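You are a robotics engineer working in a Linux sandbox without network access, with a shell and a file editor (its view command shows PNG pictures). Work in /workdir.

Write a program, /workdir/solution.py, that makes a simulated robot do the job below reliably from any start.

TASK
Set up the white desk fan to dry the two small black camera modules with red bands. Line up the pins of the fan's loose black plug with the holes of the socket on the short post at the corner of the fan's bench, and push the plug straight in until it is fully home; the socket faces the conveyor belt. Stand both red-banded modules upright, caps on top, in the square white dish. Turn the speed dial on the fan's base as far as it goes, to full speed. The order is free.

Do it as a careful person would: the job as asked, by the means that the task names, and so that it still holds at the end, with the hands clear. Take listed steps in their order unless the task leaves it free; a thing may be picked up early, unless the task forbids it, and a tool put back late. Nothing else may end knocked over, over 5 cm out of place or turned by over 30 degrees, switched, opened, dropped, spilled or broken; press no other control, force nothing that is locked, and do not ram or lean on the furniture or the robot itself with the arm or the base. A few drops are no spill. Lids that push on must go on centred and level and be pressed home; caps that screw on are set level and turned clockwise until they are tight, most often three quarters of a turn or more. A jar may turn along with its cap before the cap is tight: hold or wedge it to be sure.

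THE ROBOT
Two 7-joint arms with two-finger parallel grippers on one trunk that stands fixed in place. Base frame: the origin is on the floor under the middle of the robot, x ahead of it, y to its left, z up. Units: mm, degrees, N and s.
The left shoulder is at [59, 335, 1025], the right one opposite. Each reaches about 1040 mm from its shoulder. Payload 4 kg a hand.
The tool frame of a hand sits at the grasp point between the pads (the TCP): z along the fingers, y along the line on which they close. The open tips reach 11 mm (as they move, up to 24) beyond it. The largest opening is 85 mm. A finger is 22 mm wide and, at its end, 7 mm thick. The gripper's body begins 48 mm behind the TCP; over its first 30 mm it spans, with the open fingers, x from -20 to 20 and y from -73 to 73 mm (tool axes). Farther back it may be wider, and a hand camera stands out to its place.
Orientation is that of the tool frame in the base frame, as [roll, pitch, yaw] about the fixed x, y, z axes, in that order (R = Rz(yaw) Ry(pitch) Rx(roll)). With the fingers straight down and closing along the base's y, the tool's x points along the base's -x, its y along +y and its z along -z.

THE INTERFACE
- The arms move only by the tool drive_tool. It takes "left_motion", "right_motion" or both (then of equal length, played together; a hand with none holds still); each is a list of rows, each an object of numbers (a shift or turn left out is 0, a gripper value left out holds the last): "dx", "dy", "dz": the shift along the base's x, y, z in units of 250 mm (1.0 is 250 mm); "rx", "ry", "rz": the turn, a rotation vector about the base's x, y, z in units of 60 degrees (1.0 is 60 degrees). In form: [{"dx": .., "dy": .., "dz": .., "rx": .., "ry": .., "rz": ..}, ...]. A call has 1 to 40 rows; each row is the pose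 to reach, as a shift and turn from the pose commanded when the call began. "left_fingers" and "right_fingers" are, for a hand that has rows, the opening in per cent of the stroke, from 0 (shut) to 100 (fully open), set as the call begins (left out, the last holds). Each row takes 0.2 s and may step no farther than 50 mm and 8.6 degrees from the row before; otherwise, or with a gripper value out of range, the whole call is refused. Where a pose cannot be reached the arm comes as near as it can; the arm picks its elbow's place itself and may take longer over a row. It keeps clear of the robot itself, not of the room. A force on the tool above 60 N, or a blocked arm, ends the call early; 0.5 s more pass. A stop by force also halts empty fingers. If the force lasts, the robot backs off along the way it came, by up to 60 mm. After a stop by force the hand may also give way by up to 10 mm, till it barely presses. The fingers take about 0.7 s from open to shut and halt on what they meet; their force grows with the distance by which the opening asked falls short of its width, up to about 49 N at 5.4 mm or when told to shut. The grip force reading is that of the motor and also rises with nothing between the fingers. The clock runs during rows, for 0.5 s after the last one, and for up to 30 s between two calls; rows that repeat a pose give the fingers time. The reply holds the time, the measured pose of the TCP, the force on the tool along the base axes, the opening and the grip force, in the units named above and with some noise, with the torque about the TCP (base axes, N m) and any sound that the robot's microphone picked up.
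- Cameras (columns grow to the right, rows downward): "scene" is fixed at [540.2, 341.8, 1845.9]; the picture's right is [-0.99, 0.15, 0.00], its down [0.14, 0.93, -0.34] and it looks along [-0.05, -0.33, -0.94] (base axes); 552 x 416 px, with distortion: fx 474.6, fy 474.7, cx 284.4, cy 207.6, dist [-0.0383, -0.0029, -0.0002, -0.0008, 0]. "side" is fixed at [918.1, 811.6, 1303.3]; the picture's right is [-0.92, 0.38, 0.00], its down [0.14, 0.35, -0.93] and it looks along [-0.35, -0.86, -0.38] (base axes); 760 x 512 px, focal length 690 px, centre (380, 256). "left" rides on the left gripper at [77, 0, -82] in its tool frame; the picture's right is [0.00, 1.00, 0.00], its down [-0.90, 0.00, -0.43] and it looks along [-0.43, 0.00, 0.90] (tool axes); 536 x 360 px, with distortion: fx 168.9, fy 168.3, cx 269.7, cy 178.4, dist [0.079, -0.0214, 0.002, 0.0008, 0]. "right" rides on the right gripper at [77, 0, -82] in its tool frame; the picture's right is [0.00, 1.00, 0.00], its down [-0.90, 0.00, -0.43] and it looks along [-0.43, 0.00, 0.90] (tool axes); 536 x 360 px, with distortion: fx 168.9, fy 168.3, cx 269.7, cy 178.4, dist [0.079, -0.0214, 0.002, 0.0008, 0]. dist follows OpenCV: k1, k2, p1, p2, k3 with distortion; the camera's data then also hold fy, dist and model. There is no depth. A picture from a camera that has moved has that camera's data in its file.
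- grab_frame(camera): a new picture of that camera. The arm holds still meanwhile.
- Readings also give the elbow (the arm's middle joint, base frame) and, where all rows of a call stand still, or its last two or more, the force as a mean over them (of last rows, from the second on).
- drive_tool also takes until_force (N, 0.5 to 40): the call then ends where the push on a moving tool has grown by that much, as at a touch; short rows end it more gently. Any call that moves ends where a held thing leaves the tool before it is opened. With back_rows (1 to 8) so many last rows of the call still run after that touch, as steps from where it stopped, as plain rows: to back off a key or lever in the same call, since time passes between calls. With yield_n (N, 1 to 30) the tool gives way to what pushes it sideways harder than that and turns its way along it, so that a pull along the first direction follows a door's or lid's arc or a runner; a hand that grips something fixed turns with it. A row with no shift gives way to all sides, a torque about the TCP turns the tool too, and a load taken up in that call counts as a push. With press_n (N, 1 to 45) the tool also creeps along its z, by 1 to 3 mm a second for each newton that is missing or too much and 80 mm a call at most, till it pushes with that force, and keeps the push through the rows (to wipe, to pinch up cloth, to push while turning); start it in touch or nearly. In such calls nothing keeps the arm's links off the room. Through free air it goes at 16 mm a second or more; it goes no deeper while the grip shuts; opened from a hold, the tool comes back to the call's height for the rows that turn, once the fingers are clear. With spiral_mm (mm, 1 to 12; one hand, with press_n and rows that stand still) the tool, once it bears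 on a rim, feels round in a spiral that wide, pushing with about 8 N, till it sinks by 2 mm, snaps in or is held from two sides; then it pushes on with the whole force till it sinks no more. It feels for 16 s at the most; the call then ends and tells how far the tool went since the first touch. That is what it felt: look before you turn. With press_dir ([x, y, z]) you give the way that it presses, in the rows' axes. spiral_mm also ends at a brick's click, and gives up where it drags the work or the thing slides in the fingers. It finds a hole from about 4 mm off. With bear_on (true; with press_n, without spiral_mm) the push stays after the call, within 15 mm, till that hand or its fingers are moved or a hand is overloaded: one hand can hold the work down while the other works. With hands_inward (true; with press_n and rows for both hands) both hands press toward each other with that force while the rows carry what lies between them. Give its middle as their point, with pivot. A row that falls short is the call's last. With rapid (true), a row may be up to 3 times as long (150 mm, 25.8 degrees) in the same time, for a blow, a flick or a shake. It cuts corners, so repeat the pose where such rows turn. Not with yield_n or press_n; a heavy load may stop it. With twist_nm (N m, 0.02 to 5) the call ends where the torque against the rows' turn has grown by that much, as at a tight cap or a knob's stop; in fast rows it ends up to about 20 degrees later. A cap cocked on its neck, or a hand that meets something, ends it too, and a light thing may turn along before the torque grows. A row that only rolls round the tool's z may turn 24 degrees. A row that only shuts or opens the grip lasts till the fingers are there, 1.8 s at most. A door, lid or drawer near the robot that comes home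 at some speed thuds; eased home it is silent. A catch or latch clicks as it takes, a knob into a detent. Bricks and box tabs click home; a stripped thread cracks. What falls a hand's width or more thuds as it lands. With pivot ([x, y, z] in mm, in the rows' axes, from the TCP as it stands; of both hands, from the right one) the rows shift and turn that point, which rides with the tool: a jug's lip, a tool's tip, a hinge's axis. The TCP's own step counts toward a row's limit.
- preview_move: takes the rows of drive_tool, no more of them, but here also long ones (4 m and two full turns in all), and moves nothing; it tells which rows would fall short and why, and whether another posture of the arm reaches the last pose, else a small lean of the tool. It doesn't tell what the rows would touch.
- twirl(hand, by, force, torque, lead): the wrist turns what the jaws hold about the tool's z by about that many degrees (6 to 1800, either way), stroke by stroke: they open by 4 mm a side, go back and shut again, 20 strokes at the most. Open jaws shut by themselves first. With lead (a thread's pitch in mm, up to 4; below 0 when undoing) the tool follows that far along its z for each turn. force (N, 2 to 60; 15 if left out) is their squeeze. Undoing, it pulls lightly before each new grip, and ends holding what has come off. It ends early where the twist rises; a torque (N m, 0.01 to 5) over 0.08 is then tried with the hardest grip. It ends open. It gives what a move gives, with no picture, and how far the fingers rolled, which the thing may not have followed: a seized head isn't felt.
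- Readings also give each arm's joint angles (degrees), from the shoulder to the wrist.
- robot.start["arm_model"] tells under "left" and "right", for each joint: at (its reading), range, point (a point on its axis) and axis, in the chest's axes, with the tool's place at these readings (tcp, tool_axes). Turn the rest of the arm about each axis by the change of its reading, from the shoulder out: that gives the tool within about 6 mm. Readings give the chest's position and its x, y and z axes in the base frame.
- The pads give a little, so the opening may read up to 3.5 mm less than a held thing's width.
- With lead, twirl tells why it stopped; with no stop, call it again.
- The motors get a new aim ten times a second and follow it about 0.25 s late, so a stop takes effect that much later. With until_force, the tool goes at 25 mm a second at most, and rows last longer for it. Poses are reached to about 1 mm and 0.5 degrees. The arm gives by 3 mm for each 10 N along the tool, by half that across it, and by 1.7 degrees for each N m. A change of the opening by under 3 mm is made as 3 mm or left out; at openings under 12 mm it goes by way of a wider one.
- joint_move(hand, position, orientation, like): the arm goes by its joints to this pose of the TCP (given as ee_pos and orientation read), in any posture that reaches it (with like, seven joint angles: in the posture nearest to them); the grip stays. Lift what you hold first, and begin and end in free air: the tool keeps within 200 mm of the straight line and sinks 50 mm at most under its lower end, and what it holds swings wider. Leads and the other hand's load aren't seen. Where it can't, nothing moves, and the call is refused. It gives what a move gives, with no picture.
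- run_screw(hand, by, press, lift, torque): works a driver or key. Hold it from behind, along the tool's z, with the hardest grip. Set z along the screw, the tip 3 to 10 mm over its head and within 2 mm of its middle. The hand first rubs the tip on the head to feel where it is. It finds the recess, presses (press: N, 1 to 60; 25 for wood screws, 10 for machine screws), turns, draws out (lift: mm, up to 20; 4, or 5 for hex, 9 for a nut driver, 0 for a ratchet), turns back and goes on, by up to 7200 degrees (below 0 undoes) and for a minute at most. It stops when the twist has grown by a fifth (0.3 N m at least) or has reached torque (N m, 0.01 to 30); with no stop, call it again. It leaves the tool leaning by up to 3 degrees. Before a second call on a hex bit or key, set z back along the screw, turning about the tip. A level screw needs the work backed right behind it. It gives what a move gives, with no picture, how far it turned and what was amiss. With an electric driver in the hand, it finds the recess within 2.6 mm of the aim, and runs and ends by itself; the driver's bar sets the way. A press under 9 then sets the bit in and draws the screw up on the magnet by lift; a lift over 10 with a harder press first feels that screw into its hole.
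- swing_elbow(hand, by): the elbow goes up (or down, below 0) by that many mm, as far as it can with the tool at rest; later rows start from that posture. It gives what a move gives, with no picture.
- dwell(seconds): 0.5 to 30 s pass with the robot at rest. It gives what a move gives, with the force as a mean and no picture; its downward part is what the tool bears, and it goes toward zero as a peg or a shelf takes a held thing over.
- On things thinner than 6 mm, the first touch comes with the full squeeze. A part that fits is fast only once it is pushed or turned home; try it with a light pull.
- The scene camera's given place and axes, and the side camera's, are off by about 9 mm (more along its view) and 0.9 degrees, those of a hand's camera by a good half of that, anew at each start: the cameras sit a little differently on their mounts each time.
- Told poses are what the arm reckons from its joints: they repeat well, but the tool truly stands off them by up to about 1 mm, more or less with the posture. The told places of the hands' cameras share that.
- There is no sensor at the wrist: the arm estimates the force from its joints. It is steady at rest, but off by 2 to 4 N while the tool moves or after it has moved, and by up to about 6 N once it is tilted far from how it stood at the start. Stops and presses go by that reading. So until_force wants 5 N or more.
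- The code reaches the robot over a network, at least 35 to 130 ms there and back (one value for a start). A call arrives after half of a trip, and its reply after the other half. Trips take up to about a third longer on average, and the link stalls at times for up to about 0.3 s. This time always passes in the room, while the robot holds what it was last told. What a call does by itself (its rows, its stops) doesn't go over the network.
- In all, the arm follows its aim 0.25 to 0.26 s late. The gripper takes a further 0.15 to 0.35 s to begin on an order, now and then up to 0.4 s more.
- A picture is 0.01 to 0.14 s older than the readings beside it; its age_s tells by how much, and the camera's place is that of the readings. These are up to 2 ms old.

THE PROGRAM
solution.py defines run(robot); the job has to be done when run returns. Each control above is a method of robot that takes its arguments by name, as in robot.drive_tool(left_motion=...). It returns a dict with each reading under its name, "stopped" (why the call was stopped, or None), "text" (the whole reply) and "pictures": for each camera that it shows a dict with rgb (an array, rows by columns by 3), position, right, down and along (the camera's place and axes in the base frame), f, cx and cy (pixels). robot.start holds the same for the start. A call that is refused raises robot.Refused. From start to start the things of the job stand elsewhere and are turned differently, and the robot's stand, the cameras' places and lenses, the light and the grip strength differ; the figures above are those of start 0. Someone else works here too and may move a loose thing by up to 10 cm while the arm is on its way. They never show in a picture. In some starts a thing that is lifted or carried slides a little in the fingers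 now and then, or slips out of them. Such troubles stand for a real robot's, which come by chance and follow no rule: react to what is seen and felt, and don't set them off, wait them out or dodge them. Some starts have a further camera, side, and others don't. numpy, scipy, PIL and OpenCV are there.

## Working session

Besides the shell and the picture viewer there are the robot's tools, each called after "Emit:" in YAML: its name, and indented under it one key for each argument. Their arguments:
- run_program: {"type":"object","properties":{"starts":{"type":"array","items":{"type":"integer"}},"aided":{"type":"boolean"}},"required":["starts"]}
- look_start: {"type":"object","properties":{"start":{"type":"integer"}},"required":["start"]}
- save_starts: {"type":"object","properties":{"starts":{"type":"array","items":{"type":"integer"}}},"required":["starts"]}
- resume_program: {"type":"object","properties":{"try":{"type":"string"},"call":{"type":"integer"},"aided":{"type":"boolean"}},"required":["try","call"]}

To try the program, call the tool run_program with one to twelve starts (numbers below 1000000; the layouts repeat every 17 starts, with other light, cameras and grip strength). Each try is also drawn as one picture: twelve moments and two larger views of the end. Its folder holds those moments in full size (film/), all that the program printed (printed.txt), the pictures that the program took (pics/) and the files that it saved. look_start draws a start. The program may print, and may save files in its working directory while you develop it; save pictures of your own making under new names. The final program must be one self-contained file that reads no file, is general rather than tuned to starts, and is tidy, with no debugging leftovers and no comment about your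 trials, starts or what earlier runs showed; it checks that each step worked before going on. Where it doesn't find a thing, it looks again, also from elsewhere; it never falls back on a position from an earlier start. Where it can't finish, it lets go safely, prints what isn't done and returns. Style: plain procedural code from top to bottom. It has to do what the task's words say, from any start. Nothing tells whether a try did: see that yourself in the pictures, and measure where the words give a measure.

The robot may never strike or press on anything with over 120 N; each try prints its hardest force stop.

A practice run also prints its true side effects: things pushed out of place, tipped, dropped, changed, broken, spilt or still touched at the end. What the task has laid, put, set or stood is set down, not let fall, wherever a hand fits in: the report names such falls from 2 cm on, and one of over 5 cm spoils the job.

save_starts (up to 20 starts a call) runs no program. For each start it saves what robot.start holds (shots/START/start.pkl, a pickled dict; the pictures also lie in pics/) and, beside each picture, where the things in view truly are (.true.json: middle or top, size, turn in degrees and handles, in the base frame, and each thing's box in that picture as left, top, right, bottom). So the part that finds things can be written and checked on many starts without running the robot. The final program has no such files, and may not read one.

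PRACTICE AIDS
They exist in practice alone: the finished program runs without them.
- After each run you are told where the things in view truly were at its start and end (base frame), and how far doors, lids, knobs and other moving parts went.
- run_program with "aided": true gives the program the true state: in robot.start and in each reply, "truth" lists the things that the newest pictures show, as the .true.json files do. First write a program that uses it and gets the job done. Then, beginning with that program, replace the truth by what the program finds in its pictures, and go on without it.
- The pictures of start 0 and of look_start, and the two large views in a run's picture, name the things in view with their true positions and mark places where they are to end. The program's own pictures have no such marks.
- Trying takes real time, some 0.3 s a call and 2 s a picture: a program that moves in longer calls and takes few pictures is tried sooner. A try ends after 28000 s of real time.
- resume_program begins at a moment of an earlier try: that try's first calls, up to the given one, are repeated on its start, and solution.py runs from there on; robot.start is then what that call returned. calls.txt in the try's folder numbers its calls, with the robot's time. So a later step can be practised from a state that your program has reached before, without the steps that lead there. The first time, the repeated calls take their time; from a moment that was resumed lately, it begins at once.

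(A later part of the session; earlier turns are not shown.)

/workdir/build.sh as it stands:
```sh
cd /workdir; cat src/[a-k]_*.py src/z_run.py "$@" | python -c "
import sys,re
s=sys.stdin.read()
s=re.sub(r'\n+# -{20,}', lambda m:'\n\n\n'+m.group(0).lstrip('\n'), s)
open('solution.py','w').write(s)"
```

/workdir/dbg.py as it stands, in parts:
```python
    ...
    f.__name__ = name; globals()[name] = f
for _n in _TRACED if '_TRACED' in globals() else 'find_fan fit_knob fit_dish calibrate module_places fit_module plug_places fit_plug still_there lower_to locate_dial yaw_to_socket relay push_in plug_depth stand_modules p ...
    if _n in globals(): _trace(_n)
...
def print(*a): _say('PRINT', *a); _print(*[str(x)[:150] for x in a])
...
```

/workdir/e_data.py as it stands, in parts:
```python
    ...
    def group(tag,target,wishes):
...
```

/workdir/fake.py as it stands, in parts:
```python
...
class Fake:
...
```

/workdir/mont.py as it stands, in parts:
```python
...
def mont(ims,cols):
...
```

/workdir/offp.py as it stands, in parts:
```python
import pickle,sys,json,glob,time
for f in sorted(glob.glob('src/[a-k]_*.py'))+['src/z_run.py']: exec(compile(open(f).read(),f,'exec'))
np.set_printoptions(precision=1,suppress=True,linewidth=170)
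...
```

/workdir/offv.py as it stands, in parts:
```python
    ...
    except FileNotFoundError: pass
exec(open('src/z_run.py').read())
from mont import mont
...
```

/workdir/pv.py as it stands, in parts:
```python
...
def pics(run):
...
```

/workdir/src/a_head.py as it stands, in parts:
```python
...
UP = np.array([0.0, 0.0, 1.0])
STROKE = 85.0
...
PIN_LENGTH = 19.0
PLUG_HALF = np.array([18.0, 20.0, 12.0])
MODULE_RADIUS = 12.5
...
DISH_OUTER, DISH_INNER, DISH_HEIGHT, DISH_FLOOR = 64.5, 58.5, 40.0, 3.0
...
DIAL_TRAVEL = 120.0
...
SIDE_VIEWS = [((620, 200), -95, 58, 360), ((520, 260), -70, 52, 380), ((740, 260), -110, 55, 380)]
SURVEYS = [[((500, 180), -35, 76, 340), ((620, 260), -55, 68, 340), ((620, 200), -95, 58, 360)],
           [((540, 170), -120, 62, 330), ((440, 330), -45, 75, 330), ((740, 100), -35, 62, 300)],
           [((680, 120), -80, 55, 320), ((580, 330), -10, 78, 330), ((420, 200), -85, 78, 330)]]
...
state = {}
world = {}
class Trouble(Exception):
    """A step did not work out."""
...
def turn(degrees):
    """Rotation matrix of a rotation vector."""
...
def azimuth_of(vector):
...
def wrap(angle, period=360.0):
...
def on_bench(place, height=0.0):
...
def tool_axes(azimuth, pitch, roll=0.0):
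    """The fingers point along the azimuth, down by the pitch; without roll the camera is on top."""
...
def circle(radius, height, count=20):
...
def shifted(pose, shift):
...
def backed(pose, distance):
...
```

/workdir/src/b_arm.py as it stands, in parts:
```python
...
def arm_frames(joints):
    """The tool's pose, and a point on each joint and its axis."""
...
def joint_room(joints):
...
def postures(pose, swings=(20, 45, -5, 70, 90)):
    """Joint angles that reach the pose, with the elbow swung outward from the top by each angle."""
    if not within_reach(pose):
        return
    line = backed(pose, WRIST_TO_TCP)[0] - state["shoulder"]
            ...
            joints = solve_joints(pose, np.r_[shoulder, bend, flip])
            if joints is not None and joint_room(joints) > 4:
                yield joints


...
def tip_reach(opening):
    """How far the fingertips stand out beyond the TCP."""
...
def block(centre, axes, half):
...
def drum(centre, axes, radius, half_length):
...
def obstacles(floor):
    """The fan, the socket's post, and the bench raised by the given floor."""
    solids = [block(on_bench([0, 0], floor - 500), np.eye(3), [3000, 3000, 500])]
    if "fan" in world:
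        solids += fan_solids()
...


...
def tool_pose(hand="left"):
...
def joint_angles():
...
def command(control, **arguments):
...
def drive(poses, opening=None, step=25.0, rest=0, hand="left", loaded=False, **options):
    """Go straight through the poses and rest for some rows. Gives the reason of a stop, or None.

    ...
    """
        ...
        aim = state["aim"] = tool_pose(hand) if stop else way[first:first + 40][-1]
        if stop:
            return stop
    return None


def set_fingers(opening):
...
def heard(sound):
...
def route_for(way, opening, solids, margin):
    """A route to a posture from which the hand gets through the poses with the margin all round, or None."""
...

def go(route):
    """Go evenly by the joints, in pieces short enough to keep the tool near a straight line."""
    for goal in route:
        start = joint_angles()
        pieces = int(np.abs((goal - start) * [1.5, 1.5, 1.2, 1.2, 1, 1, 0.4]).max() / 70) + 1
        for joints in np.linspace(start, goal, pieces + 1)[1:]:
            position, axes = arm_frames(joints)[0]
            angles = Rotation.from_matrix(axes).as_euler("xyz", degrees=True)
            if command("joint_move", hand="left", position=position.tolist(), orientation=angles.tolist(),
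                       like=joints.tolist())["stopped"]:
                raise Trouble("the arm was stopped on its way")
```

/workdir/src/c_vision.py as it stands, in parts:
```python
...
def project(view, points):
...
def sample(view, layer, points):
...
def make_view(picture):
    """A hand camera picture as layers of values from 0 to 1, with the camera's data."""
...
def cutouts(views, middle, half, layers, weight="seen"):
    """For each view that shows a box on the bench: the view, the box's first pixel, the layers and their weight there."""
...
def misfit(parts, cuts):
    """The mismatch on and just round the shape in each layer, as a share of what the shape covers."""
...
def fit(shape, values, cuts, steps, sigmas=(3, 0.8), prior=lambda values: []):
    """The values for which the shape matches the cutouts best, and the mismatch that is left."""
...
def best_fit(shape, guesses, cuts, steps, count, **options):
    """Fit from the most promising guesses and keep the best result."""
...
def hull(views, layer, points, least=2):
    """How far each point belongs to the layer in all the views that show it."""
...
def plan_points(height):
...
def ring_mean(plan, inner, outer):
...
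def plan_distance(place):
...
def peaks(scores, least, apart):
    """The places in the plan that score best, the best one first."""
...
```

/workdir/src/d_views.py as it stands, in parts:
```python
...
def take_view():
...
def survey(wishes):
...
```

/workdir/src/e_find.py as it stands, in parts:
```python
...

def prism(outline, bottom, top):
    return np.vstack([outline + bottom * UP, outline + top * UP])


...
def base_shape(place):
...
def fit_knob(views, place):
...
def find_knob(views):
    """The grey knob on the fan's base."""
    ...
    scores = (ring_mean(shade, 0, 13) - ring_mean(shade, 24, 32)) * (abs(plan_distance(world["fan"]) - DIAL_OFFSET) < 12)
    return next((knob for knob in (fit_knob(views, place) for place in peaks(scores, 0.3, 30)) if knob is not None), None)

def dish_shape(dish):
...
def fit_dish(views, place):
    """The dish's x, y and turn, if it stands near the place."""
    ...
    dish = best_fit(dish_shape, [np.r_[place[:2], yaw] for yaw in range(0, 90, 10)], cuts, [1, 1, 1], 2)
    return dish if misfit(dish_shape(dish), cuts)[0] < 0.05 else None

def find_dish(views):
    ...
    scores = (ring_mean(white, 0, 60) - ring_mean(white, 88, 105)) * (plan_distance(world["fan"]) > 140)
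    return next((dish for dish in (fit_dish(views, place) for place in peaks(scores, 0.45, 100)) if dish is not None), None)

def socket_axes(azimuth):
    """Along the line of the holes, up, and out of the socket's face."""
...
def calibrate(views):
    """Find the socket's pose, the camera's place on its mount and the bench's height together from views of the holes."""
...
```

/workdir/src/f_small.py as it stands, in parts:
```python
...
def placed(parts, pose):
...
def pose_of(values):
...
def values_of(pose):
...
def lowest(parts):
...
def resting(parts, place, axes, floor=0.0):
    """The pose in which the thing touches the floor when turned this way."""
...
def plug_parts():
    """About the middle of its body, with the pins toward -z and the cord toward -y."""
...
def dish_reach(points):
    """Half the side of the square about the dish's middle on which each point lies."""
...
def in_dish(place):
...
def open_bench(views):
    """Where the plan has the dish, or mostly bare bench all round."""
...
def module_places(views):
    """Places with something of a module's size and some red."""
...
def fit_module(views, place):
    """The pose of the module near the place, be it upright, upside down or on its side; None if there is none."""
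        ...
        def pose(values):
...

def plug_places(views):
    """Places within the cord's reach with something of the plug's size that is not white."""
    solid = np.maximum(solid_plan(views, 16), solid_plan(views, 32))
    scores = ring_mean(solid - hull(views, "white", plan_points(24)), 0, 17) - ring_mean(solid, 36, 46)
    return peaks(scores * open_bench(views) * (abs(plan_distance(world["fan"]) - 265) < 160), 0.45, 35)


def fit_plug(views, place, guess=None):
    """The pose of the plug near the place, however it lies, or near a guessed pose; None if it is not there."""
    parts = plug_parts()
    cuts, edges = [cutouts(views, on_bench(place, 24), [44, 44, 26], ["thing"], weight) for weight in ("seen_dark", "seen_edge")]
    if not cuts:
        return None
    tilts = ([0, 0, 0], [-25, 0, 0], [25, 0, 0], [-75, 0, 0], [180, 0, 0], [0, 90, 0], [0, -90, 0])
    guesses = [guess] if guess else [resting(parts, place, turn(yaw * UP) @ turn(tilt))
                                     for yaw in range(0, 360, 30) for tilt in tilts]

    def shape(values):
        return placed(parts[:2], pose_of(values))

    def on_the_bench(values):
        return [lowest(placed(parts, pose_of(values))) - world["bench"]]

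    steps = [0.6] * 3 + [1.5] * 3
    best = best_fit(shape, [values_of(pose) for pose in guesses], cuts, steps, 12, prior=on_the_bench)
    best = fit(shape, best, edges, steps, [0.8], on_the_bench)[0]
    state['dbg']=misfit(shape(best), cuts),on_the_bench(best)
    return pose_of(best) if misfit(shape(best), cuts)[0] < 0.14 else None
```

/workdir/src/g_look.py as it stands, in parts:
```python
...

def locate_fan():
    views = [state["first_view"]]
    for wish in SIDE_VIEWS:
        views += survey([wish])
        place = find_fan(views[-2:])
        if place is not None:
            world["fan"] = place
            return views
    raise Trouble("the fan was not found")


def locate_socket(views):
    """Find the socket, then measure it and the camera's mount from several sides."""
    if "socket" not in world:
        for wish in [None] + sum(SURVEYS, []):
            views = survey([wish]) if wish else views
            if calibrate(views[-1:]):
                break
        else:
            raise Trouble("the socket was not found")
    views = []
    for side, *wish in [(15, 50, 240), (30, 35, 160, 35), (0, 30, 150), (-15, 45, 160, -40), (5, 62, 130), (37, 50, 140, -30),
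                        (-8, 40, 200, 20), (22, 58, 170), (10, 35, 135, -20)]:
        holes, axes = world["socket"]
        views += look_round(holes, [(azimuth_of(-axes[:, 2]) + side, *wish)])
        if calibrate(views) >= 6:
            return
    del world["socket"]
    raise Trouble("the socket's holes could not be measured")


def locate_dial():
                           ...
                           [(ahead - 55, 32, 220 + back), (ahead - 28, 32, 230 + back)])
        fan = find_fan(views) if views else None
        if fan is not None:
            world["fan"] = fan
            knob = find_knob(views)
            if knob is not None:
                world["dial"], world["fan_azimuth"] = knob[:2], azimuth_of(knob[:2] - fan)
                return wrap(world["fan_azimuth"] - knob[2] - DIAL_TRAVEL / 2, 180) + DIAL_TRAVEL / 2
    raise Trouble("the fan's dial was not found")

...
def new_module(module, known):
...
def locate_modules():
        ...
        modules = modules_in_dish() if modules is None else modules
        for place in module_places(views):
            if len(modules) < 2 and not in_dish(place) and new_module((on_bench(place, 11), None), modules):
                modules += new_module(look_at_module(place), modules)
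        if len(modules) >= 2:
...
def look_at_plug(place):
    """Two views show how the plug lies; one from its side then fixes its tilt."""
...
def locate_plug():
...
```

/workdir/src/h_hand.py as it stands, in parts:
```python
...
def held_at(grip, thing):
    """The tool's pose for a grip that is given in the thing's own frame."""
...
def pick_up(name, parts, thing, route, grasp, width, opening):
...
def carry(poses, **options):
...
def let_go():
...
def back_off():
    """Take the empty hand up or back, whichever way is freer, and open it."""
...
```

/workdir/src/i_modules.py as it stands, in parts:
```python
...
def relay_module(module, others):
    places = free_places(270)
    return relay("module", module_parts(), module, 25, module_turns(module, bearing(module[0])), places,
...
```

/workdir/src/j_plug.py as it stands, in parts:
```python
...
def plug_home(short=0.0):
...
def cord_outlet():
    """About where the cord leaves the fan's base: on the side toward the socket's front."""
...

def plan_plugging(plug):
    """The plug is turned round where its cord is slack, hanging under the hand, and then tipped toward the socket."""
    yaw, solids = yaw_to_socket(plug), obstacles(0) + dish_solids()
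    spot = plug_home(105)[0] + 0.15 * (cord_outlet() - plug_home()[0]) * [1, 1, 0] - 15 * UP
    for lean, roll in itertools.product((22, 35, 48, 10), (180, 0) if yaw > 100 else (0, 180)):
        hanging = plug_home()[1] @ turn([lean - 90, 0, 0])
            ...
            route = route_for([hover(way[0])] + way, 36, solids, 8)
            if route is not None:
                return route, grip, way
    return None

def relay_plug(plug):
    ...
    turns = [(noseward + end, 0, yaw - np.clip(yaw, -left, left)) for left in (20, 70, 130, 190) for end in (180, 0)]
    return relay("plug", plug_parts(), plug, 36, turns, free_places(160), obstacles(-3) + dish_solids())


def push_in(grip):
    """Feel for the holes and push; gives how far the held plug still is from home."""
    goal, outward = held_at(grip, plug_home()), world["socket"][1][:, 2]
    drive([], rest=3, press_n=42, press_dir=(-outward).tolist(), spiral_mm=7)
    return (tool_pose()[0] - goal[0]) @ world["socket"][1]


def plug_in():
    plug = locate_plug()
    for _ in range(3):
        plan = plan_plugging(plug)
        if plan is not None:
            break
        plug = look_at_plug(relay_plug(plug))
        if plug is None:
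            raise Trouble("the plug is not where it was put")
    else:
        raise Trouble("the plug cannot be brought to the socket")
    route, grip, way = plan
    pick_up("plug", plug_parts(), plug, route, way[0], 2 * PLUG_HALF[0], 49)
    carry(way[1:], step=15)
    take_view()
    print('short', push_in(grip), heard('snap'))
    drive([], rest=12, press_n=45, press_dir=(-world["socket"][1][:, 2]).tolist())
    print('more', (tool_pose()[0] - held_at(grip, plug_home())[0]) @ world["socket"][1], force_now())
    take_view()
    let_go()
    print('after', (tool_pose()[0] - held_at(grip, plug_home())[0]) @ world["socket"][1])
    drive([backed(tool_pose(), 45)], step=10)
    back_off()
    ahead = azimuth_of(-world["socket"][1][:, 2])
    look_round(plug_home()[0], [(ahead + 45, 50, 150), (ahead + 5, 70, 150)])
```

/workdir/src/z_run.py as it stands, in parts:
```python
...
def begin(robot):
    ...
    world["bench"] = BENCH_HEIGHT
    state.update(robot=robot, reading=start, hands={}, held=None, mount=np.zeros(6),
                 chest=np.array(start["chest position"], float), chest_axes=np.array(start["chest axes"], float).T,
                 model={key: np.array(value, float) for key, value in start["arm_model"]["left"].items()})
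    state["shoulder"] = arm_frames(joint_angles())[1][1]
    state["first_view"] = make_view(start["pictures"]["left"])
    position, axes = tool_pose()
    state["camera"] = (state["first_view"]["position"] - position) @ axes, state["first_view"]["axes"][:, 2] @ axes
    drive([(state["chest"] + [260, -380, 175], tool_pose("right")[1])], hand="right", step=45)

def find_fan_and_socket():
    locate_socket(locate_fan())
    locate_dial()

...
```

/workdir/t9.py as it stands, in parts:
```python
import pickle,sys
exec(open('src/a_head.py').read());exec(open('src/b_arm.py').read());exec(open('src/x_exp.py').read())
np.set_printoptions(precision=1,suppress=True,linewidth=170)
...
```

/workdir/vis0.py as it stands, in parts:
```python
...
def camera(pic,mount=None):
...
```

View /workdir/v/c.png

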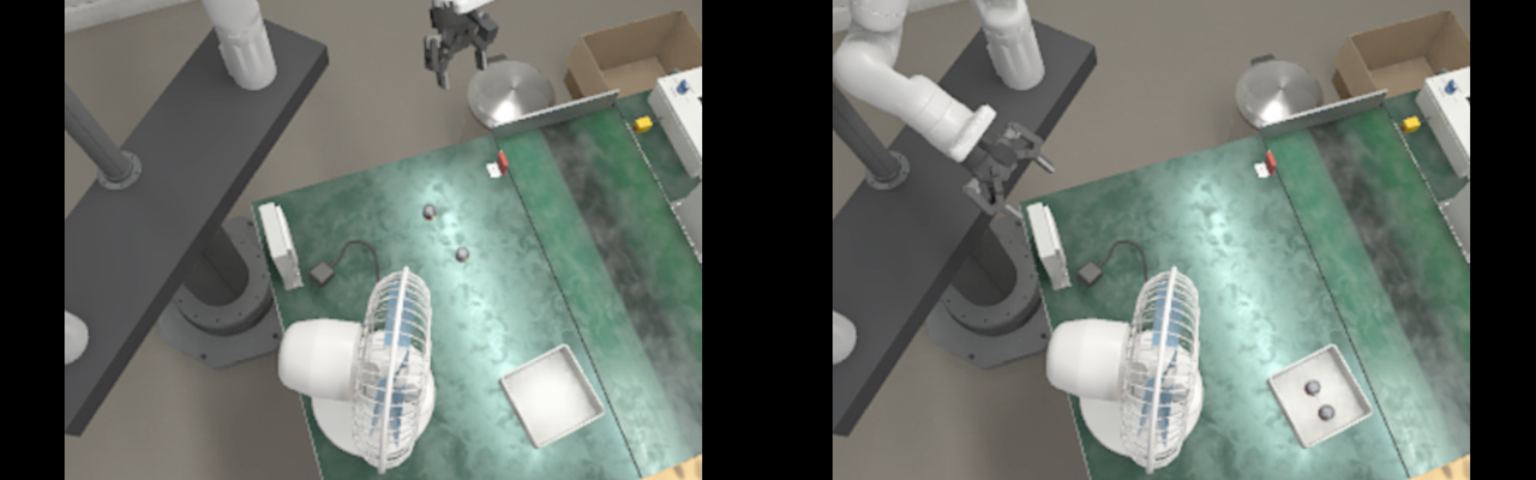

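```bash
cd /workdir && cat > offr.py <<'EOF'
import pickle,sys,json,glob,time,re
for f in sorted(glob.glob('src/[a-k]_*.py'))+['src/z_run.py']: exec(compile(open(f).read(),f,'exec'))
np.set_printoptions(precision=2,suppress=True,linewidth=170)
from fake import Fake
from mont import mont
from pv import pics
CAM=np.array([[0,1,0],[-.9026,0,-.4305],[-.4305,0,.9026]]).T
def load(run,calls=None):
    """views by call number; mount from dbg"""
    begin(Fake(0,globals()));V={}
    txt=open(f'runs/{run}/dbg.txt').read();end=txt.splitlines()[-1]
    state['mount']=np.array(re.search(r"\} \[(.*)\]",end).group(1).split(),float);world['bench']=float(re.search(r"'bench': '([\d.]+)",end).group(1))
    for c,f in pics(run).items():
        if calls is not None and c not in calls: continue
        p=json.load(open(f[:-3]+'json'));p['rgb']=cv2.imread(f)[...,::-1].copy()
        R=np.column_stack([p['right'],p['down'],p['along']])@CAM.T
        state['reading']=dict(state['reading'],left_ee_pos=p['position']-R@[77,0,-82],left_orientation=Rotation.from_matrix(R).as_euler('xyz',degrees=True),left_width=85)
        V[c]=make_view(p);V[c]['rgb']=p['rgb']
    return V
def dbg(run,pat): return [(int(l.split()[0]),l) for l in open(f'runs/{run}/dbg.txt') if re.search(pat,l) and l[0].isdigit()]
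def grabs(run): return list(pics(run))
def before(run,call,n): return [c for c in grabs(run) if c<=call][-n:]
def overlay(v,parts,w=90,size=300,gamma=0.6,txt=''):
    c=project(v,np.vstack([p for p,_ in parts]).mean(0));x,y=int(np.clip(c[0],0,535)-w//2),int(np.clip(c[1],0,359)-w//2);s=size/w
    P=cv2.copyMakeBorder(v['rgb'],w*2,w*2,w*2,w*2,0)[y+2*w:y+3*w,x+2*w:x+3*w,::-1]
    i=(255*(cv2.resize(P,(size,size),interpolation=cv2.INTER_CUBIC)/255.)**gamma).astype(np.uint8)
    for C,_ in parts:
        uv=(project(v,C)-[x,y]+0.5)*s-0.5
        cv2.polylines(i,[np.round(cv2.convexHull(uv.astype(np.float32))*16).astype(np.int32)],True,(0,255,255),1,cv2.LINE_AA,4)
    cv2.putText(i,txt,(3,14),0,0.5,(255,255,255),1);return i
def put(ims,cols,scale=1): cv2.imwrite('v/c.png',cv2.resize(mont(ims,cols),None,fx=scale,fy=scale,interpolation=cv2.INTER_AREA))
EOF
cat > q1.py <<'EOF'
exec(open('offr.py').read())
for run in ['013_start0']+[f'014_start{s}' for s in (1,2,3,4,7,12,13,16)]:
    L=dbg(run,'find_fan [\[N]')
    for c,l in L[:2]+L[-1:]:
        cs=before(run,c,2) if c>5 else [c];views=list(load(run,cs).values())
        white = hull(views, "white", plan_points(12), 1);out=[]
        sc=ring_mean(white, 0, 95) - ring_mean(white, 115, 135)
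        for place in peaks(sc, 0.5, 150):
            cuts=cutouts(views, on_bench(place, 10), [135, 135, 10], ["white"])
            if not cuts: continue
            p=fit(base_shape, place, cuts, [1, 1])[0];out.append(f"{p.round()} {sc[plan_distance(place)<1][0]:.2f} {misfit(base_shape(p),cuts)[0]:.3f} {len(cuts)}")
        print(run,c,' | '.join(out))
EOF
python q1.py
```

```text
013_start0 4 [874.  20.] 0.88 0.308 1 | [ 642. -125.] 0.83 0.045 1
013_start0 25 [ 646. -121.] 0.90 0.044 2 | [921.  78.] 0.75 0.166 2
013_start0 195 [ 644. -120.] 0.89 0.041 2 | [899.  86.] 0.59 0.227 2
014_start1 4 [875. -30.] 0.89 0.279 1 | [ 603. -158.] 0.88 0.028 1
014_start1 26 [ 609. -156.] 0.94 0.034 2 | [915.   6.] 0.87 0.264 2
014_start1 190 [ 609. -155.] 0.94 0.030 2 | [917.  36.] 0.71 0.209 2
014_start2 4 [ 678. -159.] 0.88 0.047 1 | [871. -13.] 0.87 0.321 1
014_start2 26 [ 680. -156.] 0.93 0.044 2 | [896.  56.] 0.69 0.184 2
014_start2 200 [ 679. -155.] 0.92 0.038 2
014_start3 4 [833. -37.] 0.82 0.286 1 | [ 608. -152.] 0.75 0.079 1
014_start3 26 [852.  14.] 0.86 0.199 2 | [ 609. -153.] 0.83 0.044 2
014_start3 103 [836. -33.] 0.83 0.231 2 | [ 608. -153.] 0.75 0.081 2
014_start4 4 [ 613. -159.] 0.90 0.044 1 | [ 896. -103.] 0.86 0.319 1
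014_start4 27 [ 610. -156.] 0.93 0.046 2 | [938. -76.] 0.87 0.237 2
014_start4 497 [ 608. -155.] 0.91 0.043 2 | [938. -76.] 0.74 0.356 2
014_start7 4 [1007.  -54.] 0.88 0.298 1 | [ 644. -121.] 0.79 0.060 1
014_start7 26 [1040.  -32.] 0.94 0.200 2 | [ 644. -121.] 0.87 0.040 2
014_start7 102 [1025.  -45.] 0.83 0.266 2 | [ 696. -477.] 0.76 0.179 2
014_start12 4 [ 610. -160.] 0.90 0.045 1 | [894. -78.] 0.89 0.296 1
014_start12 27 [ 610. -155.] 0.95 0.039 2 | [935. -29.] 0.85 0.251 2
014_start12 269 [ 608. -155.] 0.93 0.034 2 | [937. -25.] 0.74 0.280 2
014_start13 4 [1016.  -73.] 0.86 0.293 1 | [ 646. -122.] 0.76 0.078 1
014_start13 26 [1047.  -51.] 0.92 0.192 2 | [ 644. -121.] 0.89 0.037 2
014_start13 231 [635. -97.] 0.87 0.044 2 | [1041.  -62.] 0.86 0.204 2
014_start16 4 [ 608. -156.] 0.83 0.038 1 | [919. -73.] 0.81 0.316 1
014_start16 27 [ 610. -155.] 0.91 0.042 2 | [976. -41.] 0.90 0.204 2
014_start16 225 [ 610. -155.] 0.89 0.039 2 | [978. -36.] 0.74 0.255 2/workdir/q1.py:3: SyntaxWarning: invalid escape sequence '\['
  L=dbg(run,'find_fan [\[N]')
```

```bash
cd /workdir && cat > q2.py <<'EOF'
exec(open('offr.py').read())
ims=[]
for run in ['013_start0']+[f'014_start{s}' for s in (1,13,16)]:
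    c=dbg(run,'plug_in None')[0][0];V=load(run,before(run,c,4))
    e=open(f'runs/{run}/dbg.txt').read().splitlines()[-1];m=re.search(r"'socket': '<\[(.*?)\] yaw.*?z (\[.*?\])",e)
    world['socket']=(np.array(m.group(1).split(),float),socket_axes(azimuth_of(eval(m.group(2)))))
    for k,(c,v) in enumerate(V.items()): ims.append(overlay(v,placed(plug_parts()[:2],plug_home(25 if k==0 else 0)),w=150 if k<2 else 110,size=320,txt=f'{run} {c}'))
put(ims,4)
EOF
python q2.py
```

```text
(no output)
```

View /workdir/v/c.png

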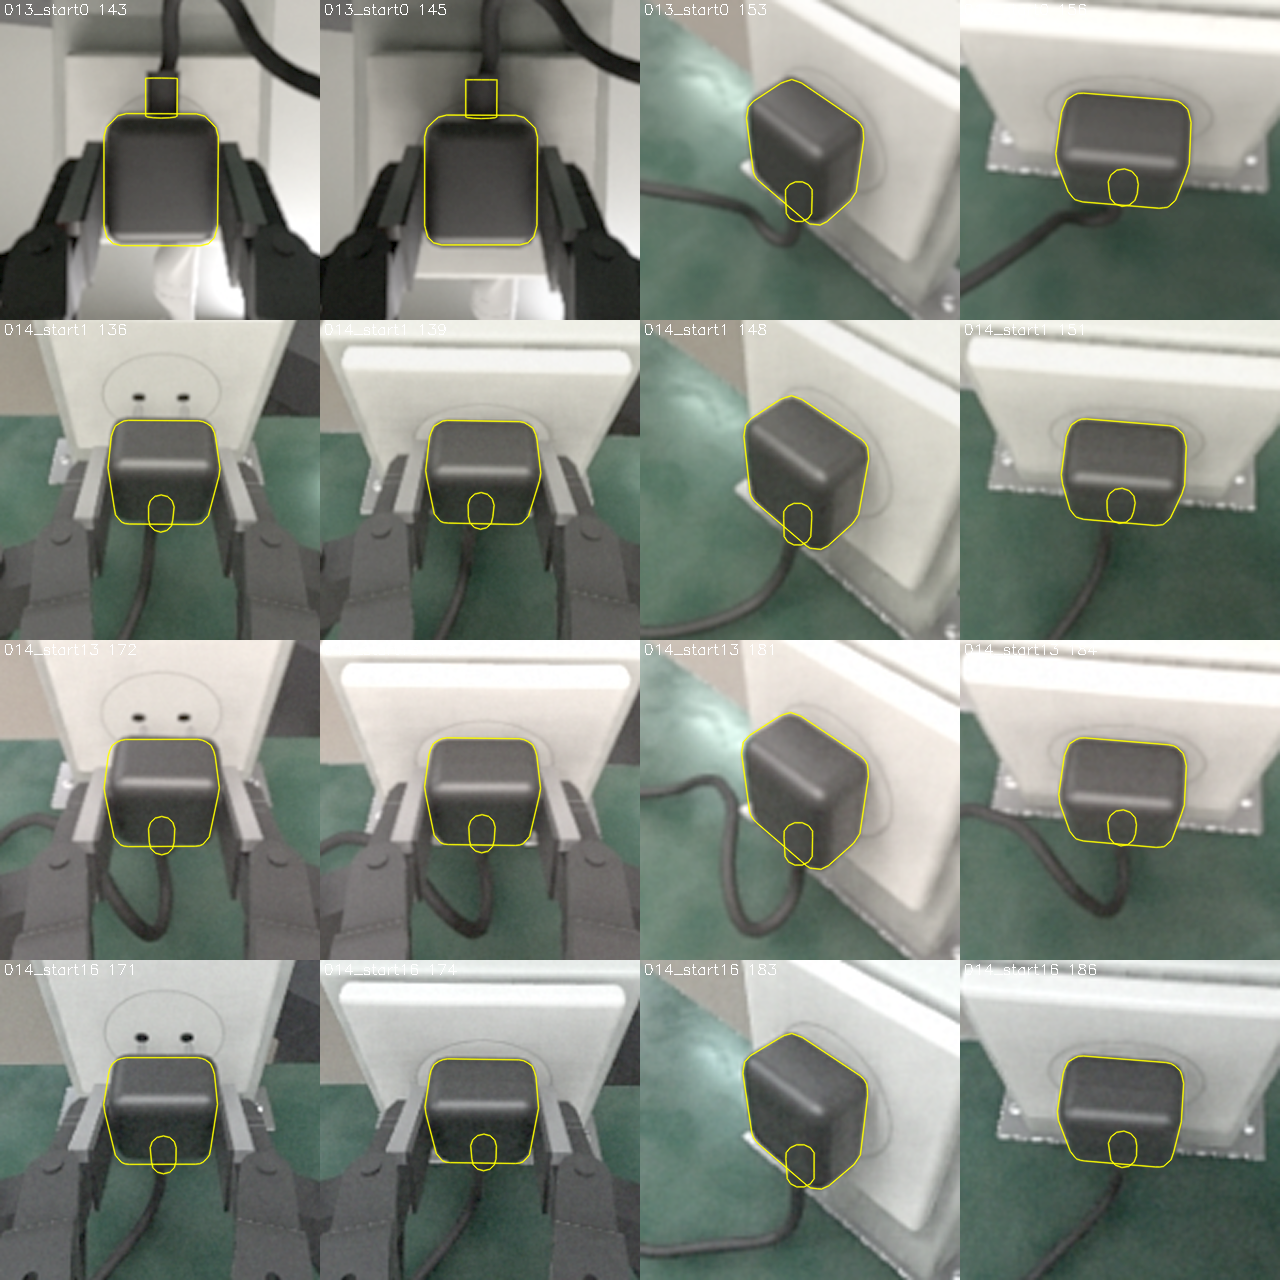

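```bash
cd /workdir && cat > ed.py <<'EOF'
def sub(f,a,b):
    s=open('src/'+f).read();assert s.count(a)==1,(f,a,s.count(a));open('src/'+f,'w').write(s.replace(a,b))
def fn(f,name,new):
    import re
    s=open('src/'+f).read();m=re.search(r'^def '+name+r'\(.*?(?=^def |\Z)',s,re.S|re.M);assert m,name
    s=s[:m.start()]+(new.strip('\n')+'\n\n\n' if new.strip() else '')+s[m.end():];open('src/'+f,'w').write(s.rstrip('\n')+'\n')
EOF
python - <<'EOF'
from ed import *
fn('e_find.py','find_fan','''
def fit_fan(views, place):
    """The middle of the fan's round white base, if it stands near the place."""
    cuts = cutouts(views, on_bench(place, 10), [135, 135, 10], ["white"])
    if not cuts:
        return None
    fan = fit(base_shape, place, cuts, [1, 1])[0]
    state['dbg']=misfit(base_shape(fan), cuts)
    return fan if misfit(base_shape(fan), cuts)[0] < 0.12 else None


def find_fan(views):
    white = hull(views, "white", plan_points(12), 1)
    return first_found(fit_fan, views, peaks(ring_mean(white, 0, 95) - ring_mean(white, 115, 135), 0.6, 150))
''')
sub('e_find.py','def prism(','''def first_found(fitter, views, places):
    return next((found for found in (fitter(views, place) for place in places) if found is not None), None)


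def prism(''')
sub('e_find.py','next((knob for knob in (fit_knob(views, place) for place in peaks(scores, 0.3, 30)) if knob is not None), None)','first_found(fit_knob, views, peaks(scores, 0.3, 30))')
sub('e_find.py','next((dish for dish in (fit_dish(views, place) for place in peaks(scores, 0.45, 100)) if dish is not None), None)','first_found(fit_dish, views, peaks(scores, 0.45, 100))')
sub('e_find.py','''    return dish if misfit''','''    state['dbg']=misfit(dish_shape(dish), cuts)
    return dish if misfit''')
fn('g_look.py','locate_fan','''
def locate_fan():
    views = []
    for wish in SIDE_VIEWS:
        views += survey([wish])
        place = find_fan(views[-2:]) if views else None
        if place is not None:
            world["fan"] = place
            world.pop("dial", None)
            return views
    raise Trouble("the fan was not found")
''')
sub('g_look.py','''        fan = find_fan(views) if views else None
        if fan is not None:
            world["fan"] = fan
            knob = find_knob(views)
            if knob is not None:
                world["dial"], world["fan_azimuth"] = knob[:2], azimuth_of(knob[:2] - fan)
                return wrap(world["fan_azimuth"] - knob[2] - DIAL_TRAVEL / 2, 180) + DIAL_TRAVEL / 2
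''','''        fan = fit_fan(views, world["fan"])
        if fan is None:
            locate_fan()
            continue
        world["fan"] = fan
        knob = find_knob(views)
        if knob is not None:
            world["dial"], world["fan_azimuth"] = knob[:2], azimuth_of(knob[:2] - fan)
            return wrap(world["fan_azimuth"] - knob[2] - DIAL_TRAVEL / 2, 180) + DIAL_TRAVEL / 2
''')
fn('g_look.py','locate_socket','''
def locate_socket(views):
    for wish in [None] + sum(SURVEYS, []):
        views = survey([wish]) if wish else views
        if calibrate(views[-1:]):
            return
    raise Trouble("the socket was not found")


def measure_socket():
    """Look at the holes from several sides, till enough views agree on them and on the camera's mount."""
    views = []
    for side, *wish in [(15, 50, 240), (30, 35, 160, 35), (0, 30, 150), (-15, 45, 160, -40), (5, 62, 130), (37, 50, 140, -30),
                        (-8, 40, 200, 20), (22, 58, 170), (10, 35, 135, -20)]:
        holes, axes = world["socket"]
        views += look_round(holes, [(azimuth_of(-axes[:, 2]) + side, *wish)])
        if calibrate(views) >= 6:
            return
    raise Trouble("the socket's holes could not be measured")
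''')
sub('g_look.py','''        for place in module_places(views):
            if len(modules) < 2 and not in_dish(place) and new_module((on_bench(place, 11), None), modules):
''','''        places = [place for place in module_places(views) if not in_dish(place)] if len(modules) < 2 else []
        for place in sorted(places, key=lambda place: fit_module(views, place) is None):
            if len(modules) < 2 and new_module((on_bench(place, 11), None), modules):
''')
sub('z_run.py','''    locate_socket(locate_fan())
''','''    world.pop("socket", None)
    locate_socket(locate_fan())
    measure_socket()
''')
sub('z_run.py','''    state["first_view"] = make_view(start["pictures"]["left"])
    position, axes = tool_pose()
    state["camera"] = (state["first_view"]["position"] - position) @ axes, state["first_view"]["axes"][:, 2] @ axes
''','''    (position, axes), camera = tool_pose(), start["pictures"]["left"]
    state["camera"] = (camera["position"] - position) @ axes, camera["along"] @ axes
''')
sub('z_run.py','hands={}, held=None,','hands={}, refused=[], held=None,')
sub('b_arm.py','''    """The fan, the socket's post, and the bench raised by the given floor."""
    solids = [block(on_bench([0, 0], floor - 500), np.eye(3), [3000, 3000, 500])]
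''','''    """The fan, the socket's post, the robot's mast, and the bench raised by the given floor."""
    solids = [block(on_bench([0, 0], floor - 500), np.eye(3), [3000, 3000, 500]),
              drum(state["chest"] - [25, 0, 0], np.eye(3), 55, 900)]
''')
sub('b_arm.py','''            if joints is not None and joint_room(joints) > 4:
                yield joints''','''            if joints is not None and joint_room(joints) > 4 and all(
                    np.abs(joints - refused).max() > 10 for refused in state["refused"]):
                yield joints''')
fn('b_arm.py','go','''
def go(route):
    """Go evenly by the joints, in pieces short enough to keep the tool near a straight line; tells whether it got there."""
    for goal in route:
        start = joint_angles()
        pieces = int(np.abs((goal - start) * [1.5, 1.5, 1.2, 1.2, 1, 1, 0.4]).max() / 70) + 1
        for joints in np.linspace(start, goal, pieces + 1)[1:]:
            position, axes = arm_frames(joints)[0]
            angles = Rotation.from_matrix(axes).as_euler("xyz", degrees=True)
            try:
                reply = command("joint_move", hand="left", position=position.tolist(), orientation=angles.tolist(),
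                                like=joints.tolist())
            except state["robot"].Refused:
                state["refused"].append(route[-1])
                return False
            if reply["stopped"]:
                raise Trouble("the arm was stopped on its way")
    return True
''')
sub('d_views.py','''            if route is not None:
                go(route)
                return take_view()''','''            if route is not None and go(route):
                return take_view()''')
sub('h_hand.py','''    go(route)
''','''    if not go(route):
        raise Trouble(f"the arm found no way to the {name}")
''')
sub('k_dial.py','''    go(route)
''','''    if not go(route):
        raise Trouble("the arm found no way to the dial")
''')
sub('h_hand.py','''        if stop:
            raise Trouble(f"the hand was stopped''','''        if stop or np.linalg.norm(tool_pose()[0] - pose[0]) > 8:
            raise Trouble(f"the hand was stopped''')
fn('h_hand.py','free_places','''
def free_places(wanted):
    """Bare places on the bench near a wanted one."""
    return peaks(world["free"] * (200 - plan_distance(wanted)), 0, 60)[:3]
''')
sub('i_modules.py','places = free_places(270)','places = free_places(plug_home(260)[0])')
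fn('f_small.py','plug_places','''
def plug_places(views):
    """Places within the cord's reach with something of the plug's size that is not white."""
    solid = np.maximum(hull(views, "thing", plan_points(16)), hull(views, "thing", plan_points(32)))
    scores = ring_mean(solid - hull(views, "white", plan_points(24)), 0, 17) - ring_mean(solid, 36, 46)
    possible = open_bench(views) & (plan_distance(cord_outlet()) < CORD_REACH) & (dish_reach(plan_points(0)) > DISH_OUTER)
    return peaks(scores * possible, 0.45, 35)
''')
fn('f_small.py','fit_plug','''
def fit_plug(views, place, guess=None):
    """The pose of the plug near the place, however it lies, or near a guessed pose; None if it is not there."""
    parts, steps = plug_parts(), [0.6] * 3 + [1.5] * 3
    cuts, edges = [cutouts(views, on_bench(place, 24), [48, 48, 26], ["thing"], weight) for weight in ("seen_dark", "seen_edge")]
    if not cuts:
        return None

    def shape(values):
        return placed(parts[:2], pose_of(values))

    def on_the_bench(values):
        return [lowest(placed(parts, pose_of(values))) - world["bench"]]

    def best_of(place, lies, count):
        guesses = [values_of(resting(parts, place, axes)) for axes in lies]
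        return pose_of(best_fit(shape, guesses, cuts, steps, count, prior=on_the_bench))

    if guess is None:
        tilts = ([0, 0, 0], [25, 0, 0], [-25, 0, 0], [-75, 0, 0], [180, 0, 0], [0, 90, 0], [0, -90, 0])
        lies = [turn(yaw * UP) @ turn(tilt) for yaw in range(0, 360, 30) for tilt in tilts]
        guess = best_of(best_of(place, lies, 2)[0], lies, 10)
    plug = best_of(guess[0], [guess[1] @ turn([0, spin, 0]) for spin in (0, 90, 180, 270)], 4)
    best = fit(shape, values_of(plug), edges, steps, [0.8], on_the_bench)[0]
    white = np.mean([sample(view, "white", best[None, :3] + circle(8, 0)) for view in views])
    state['dbg']=misfit(shape(best), cuts),on_the_bench(best),white
    return pose_of(best) if misfit(shape(best), cuts)[0] < 0.1 and white < 0.4 else None
''')
sub('a_head.py','PLUG_HALF =','CORD_REACH = 345.0\nPLUG_HALF =')
sub('j_plug.py','free_places(160)','free_places(turning_spot(140))')
sub('j_plug.py','''    spot = plug_home(105)[0] + 0.15 * (cord_outlet() - plug_home()[0]) * [1, 1, 0] - 15 * UP
''','''    spot = turning_spot(105)
''')
sub('j_plug.py','def plan_plugging','''def turning_spot(distance):
    """A place in front of the socket where the cord is slack."""
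    return on_bench(plug_home(distance)[0] + 0.15 * (cord_outlet() - plug_home()[0]), 70)


def plan_plugging''')
fn('j_plug.py','push_in','''
def push_in(grip):
    """Feel for the holes, then push on; tells whether the plug went in."""
    goal, outward = held_at(grip, plug_home())[0], world["socket"][1][:, 2]
    world["pushed"] = True
    drive([], rest=3, press_n=42, press_dir=(-outward).tolist(), spiral_mm=7)
    if not heard("snap") and (tool_pose()[0] - goal) @ outward < PIN_LENGTH - 5:
        drive([], rest=15, press_n=45, press_dir=(-outward).tolist())
    state['dbg']=(tool_pose()[0] - goal) @ world["socket"][1]
    return heard("snap") or (tool_pose()[0] - goal) @ outward < 6


def offer_plug():
    plug = locate_plug()
    for _ in range(4):
        plan = plan_plugging(plug)
        if plan is not None:
            break
        plug = look_at_plug(relay_plug(plug))
        if plug is None:
            raise Trouble("the plug is not where it was put")
    else:
        raise Trouble("the plug cannot be brought to the socket")
    route, grip, way = plan
    pick_up("plug", plug_parts(), plug, route, way[0], 2 * PLUG_HALF[0], 49)
    carry(way[1:], step=15)
    if not push_in(grip):
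        raise Trouble("the pins did not go into the holes")
    let_go()
    drive([backed(tool_pose(), 45)], step=10)
    back_off()


def plug_depth():
    """How far the plug is seen to stand out from home; None if it is not in the socket."""
    def shape(values):
        return placed(plug_parts()[:2], plug_home(values[0]))

    ahead = azimuth_of(-world["socket"][1][:, 2])
    views = look_round(plug_home()[0], [(ahead + 45, 50, 150), (ahead + 5, 70, 150)])
    cuts = cutouts(views, plug_home(8)[0], [36, 36, 26], ["dark"])
    if not cuts:
        raise Trouble("the socket cannot be seen")
    short = best_fit(shape, [[0], [6], [12]], cuts, [0.5], 2)
    state['dbg']=misfit(shape(short), cuts)
    return short[0] if short[0] < PIN_LENGTH and misfit(shape(short), cuts)[0] < 0.25 else None


def press_home(short):
    """Push on the plug's back with the shut fingertips."""
    outward = world["socket"][1][:, 2]
    axes = tool_axes(azimuth_of(-outward), 22)
    touch = plug_home(short + PLUG_HALF[2])[0] - axes @ [11, 0, tip_reach(0)], axes
    way = [shifted(touch, 70 * outward + 30 * UP), shifted(touch, 12 * outward)]
    route = route_for(way + [touch], 0, obstacles(0), 5)
    if route is None or not go(route):
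        raise Trouble("the arm found no way to the plug's back")
    set_fingers(0)
    drive([way[1]], step=12)
    drive([shifted(touch, -3 * outward)], step=3, until_force=8)
    drive([shifted(touch, -(short + 13) * outward)], step=1.5, rest=3)
    drive(way[::-1], step=10, loaded=True)
    set_fingers(STROKE)
''')
fn('j_plug.py','plug_in','''
def plug_in():
    if "pushed" in world and plug_depth() is None:
        del world["pushed"]
        measure_socket()
    if "pushed" not in world:
        offer_plug()
    for _ in range(3):
        short = plug_depth()
        if short is None:
            raise Trouble("the plug is not in the socket")
        if short < 1.8:
            return
        press_home(short)
    raise Trouble("the plug is not fully home")
''')
s=open('dbg.py').read().replace("'find_fan fit_knob","'fit_fan fit_knob");open('dbg.py','w').write(s)
EOF
cat > q2.py <<'EOF'
exec(open('offr.py').read())
def sock(run):
    e=open(f'runs/{run}/dbg.txt').read().splitlines()[-1];m=re.search(r"'socket': '<\[(.*?)\] yaw.*?z (\[.*?\])",e)
    world['socket']=(np.array(m.group(1).split(),float),socket_axes(azimuth_of(eval(m.group(2)))))
for run in ['013_start0']+[f'014_start{s}' for s in (1,2,13,16)]:
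    c=dbg(run,'plug_in None')[0][0];V=load(run,before(run,c,2));sock(run)
    look_round=lambda *a:list(V.values());print(run,plug_depth(),state['dbg'],end=' | ')
    world['socket']=(world['socket'][0]-5*world['socket'][1][:,2],world['socket'][1]);print(plug_depth(),state['dbg'],end=' | ')
    V=load(run,grabs(run)[4:6]);sock(run);print(plug_depth(),state['dbg'])
run='014_start4'
for c,n,p in[(155,2,[470,180]),(162,4,[473,156]),(117,2,[725,96]),(184,2,[473,120])]:
    V=load(run,before(run,c,n));t=time.time();q=fit_plug(list(V.values()),np.array(p));print(q[0],q[1][:,1],q[1][:,2],state['dbg'],time.time()-t)
EOF
python q2.py
```

```text
013_start0 -0.7470824482319818 [0.17] | 4.1639148428240516 [0.17] | None [0.75]
014_start1 -0.22525130992408726 [0.11] | 5.148234991703651 [0.12] | None [0.81]
014_start2 -0.6503451923029886 [0.13] | 4.393236649726923 [0.13] | None [0.77]
014_start13 -0.05896844829239514 [0.09] | 5.203739090132058 [0.1] | None [0.82]
014_start16 -0.7762236166358304 [0.14] | 4.21313931299194 [0.14] | None [0.78]
[472.54 157.68 788.78] [-0.86 -0.35  0.37] [0.35 0.12 0.93] (array([0.03], dtype=float32), [np.float64(-0.5123366935405329)], np.float32(0.014235111)) 1.0963530540466309
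[472.51 157.64 788.74] [-0.86 -0.35  0.37] [0.35 0.13 0.93] (array([0.03], dtype=float32), [np.float64(-0.5223631273082674)], np.float32(0.0073145577)) 1.9775891304016113
[722.5   94.99 786.87] [ 0.31 -0.8   0.51] [-0.18  0.48  0.86] (array([0.03], dtype=float32), [np.float64(-0.27247301380327826)], np.float32(0.0)) 1.1186416149139404
[476.43 122.81 789.04] [-0.65 -0.67  0.36] [0.26 0.25 0.93] (array([0.03], dtype=float32), [np.float64(-0.35138523924615583)], np.float32(0.04875738)) 1.1256115436553955
```

```bash
cd /workdir && sed -i 's/misfit(shape(short), cuts)\[0\] < 0.25/misfit(shape(short), cuts)[0] < 0.4/; s/if short < 1.8:/if short < 1.2:/' src/j_plug.py && bash build.sh dbg.py && python p5.py | head -17 | cut -c1-60 | grep -c None
```

```text
2
```

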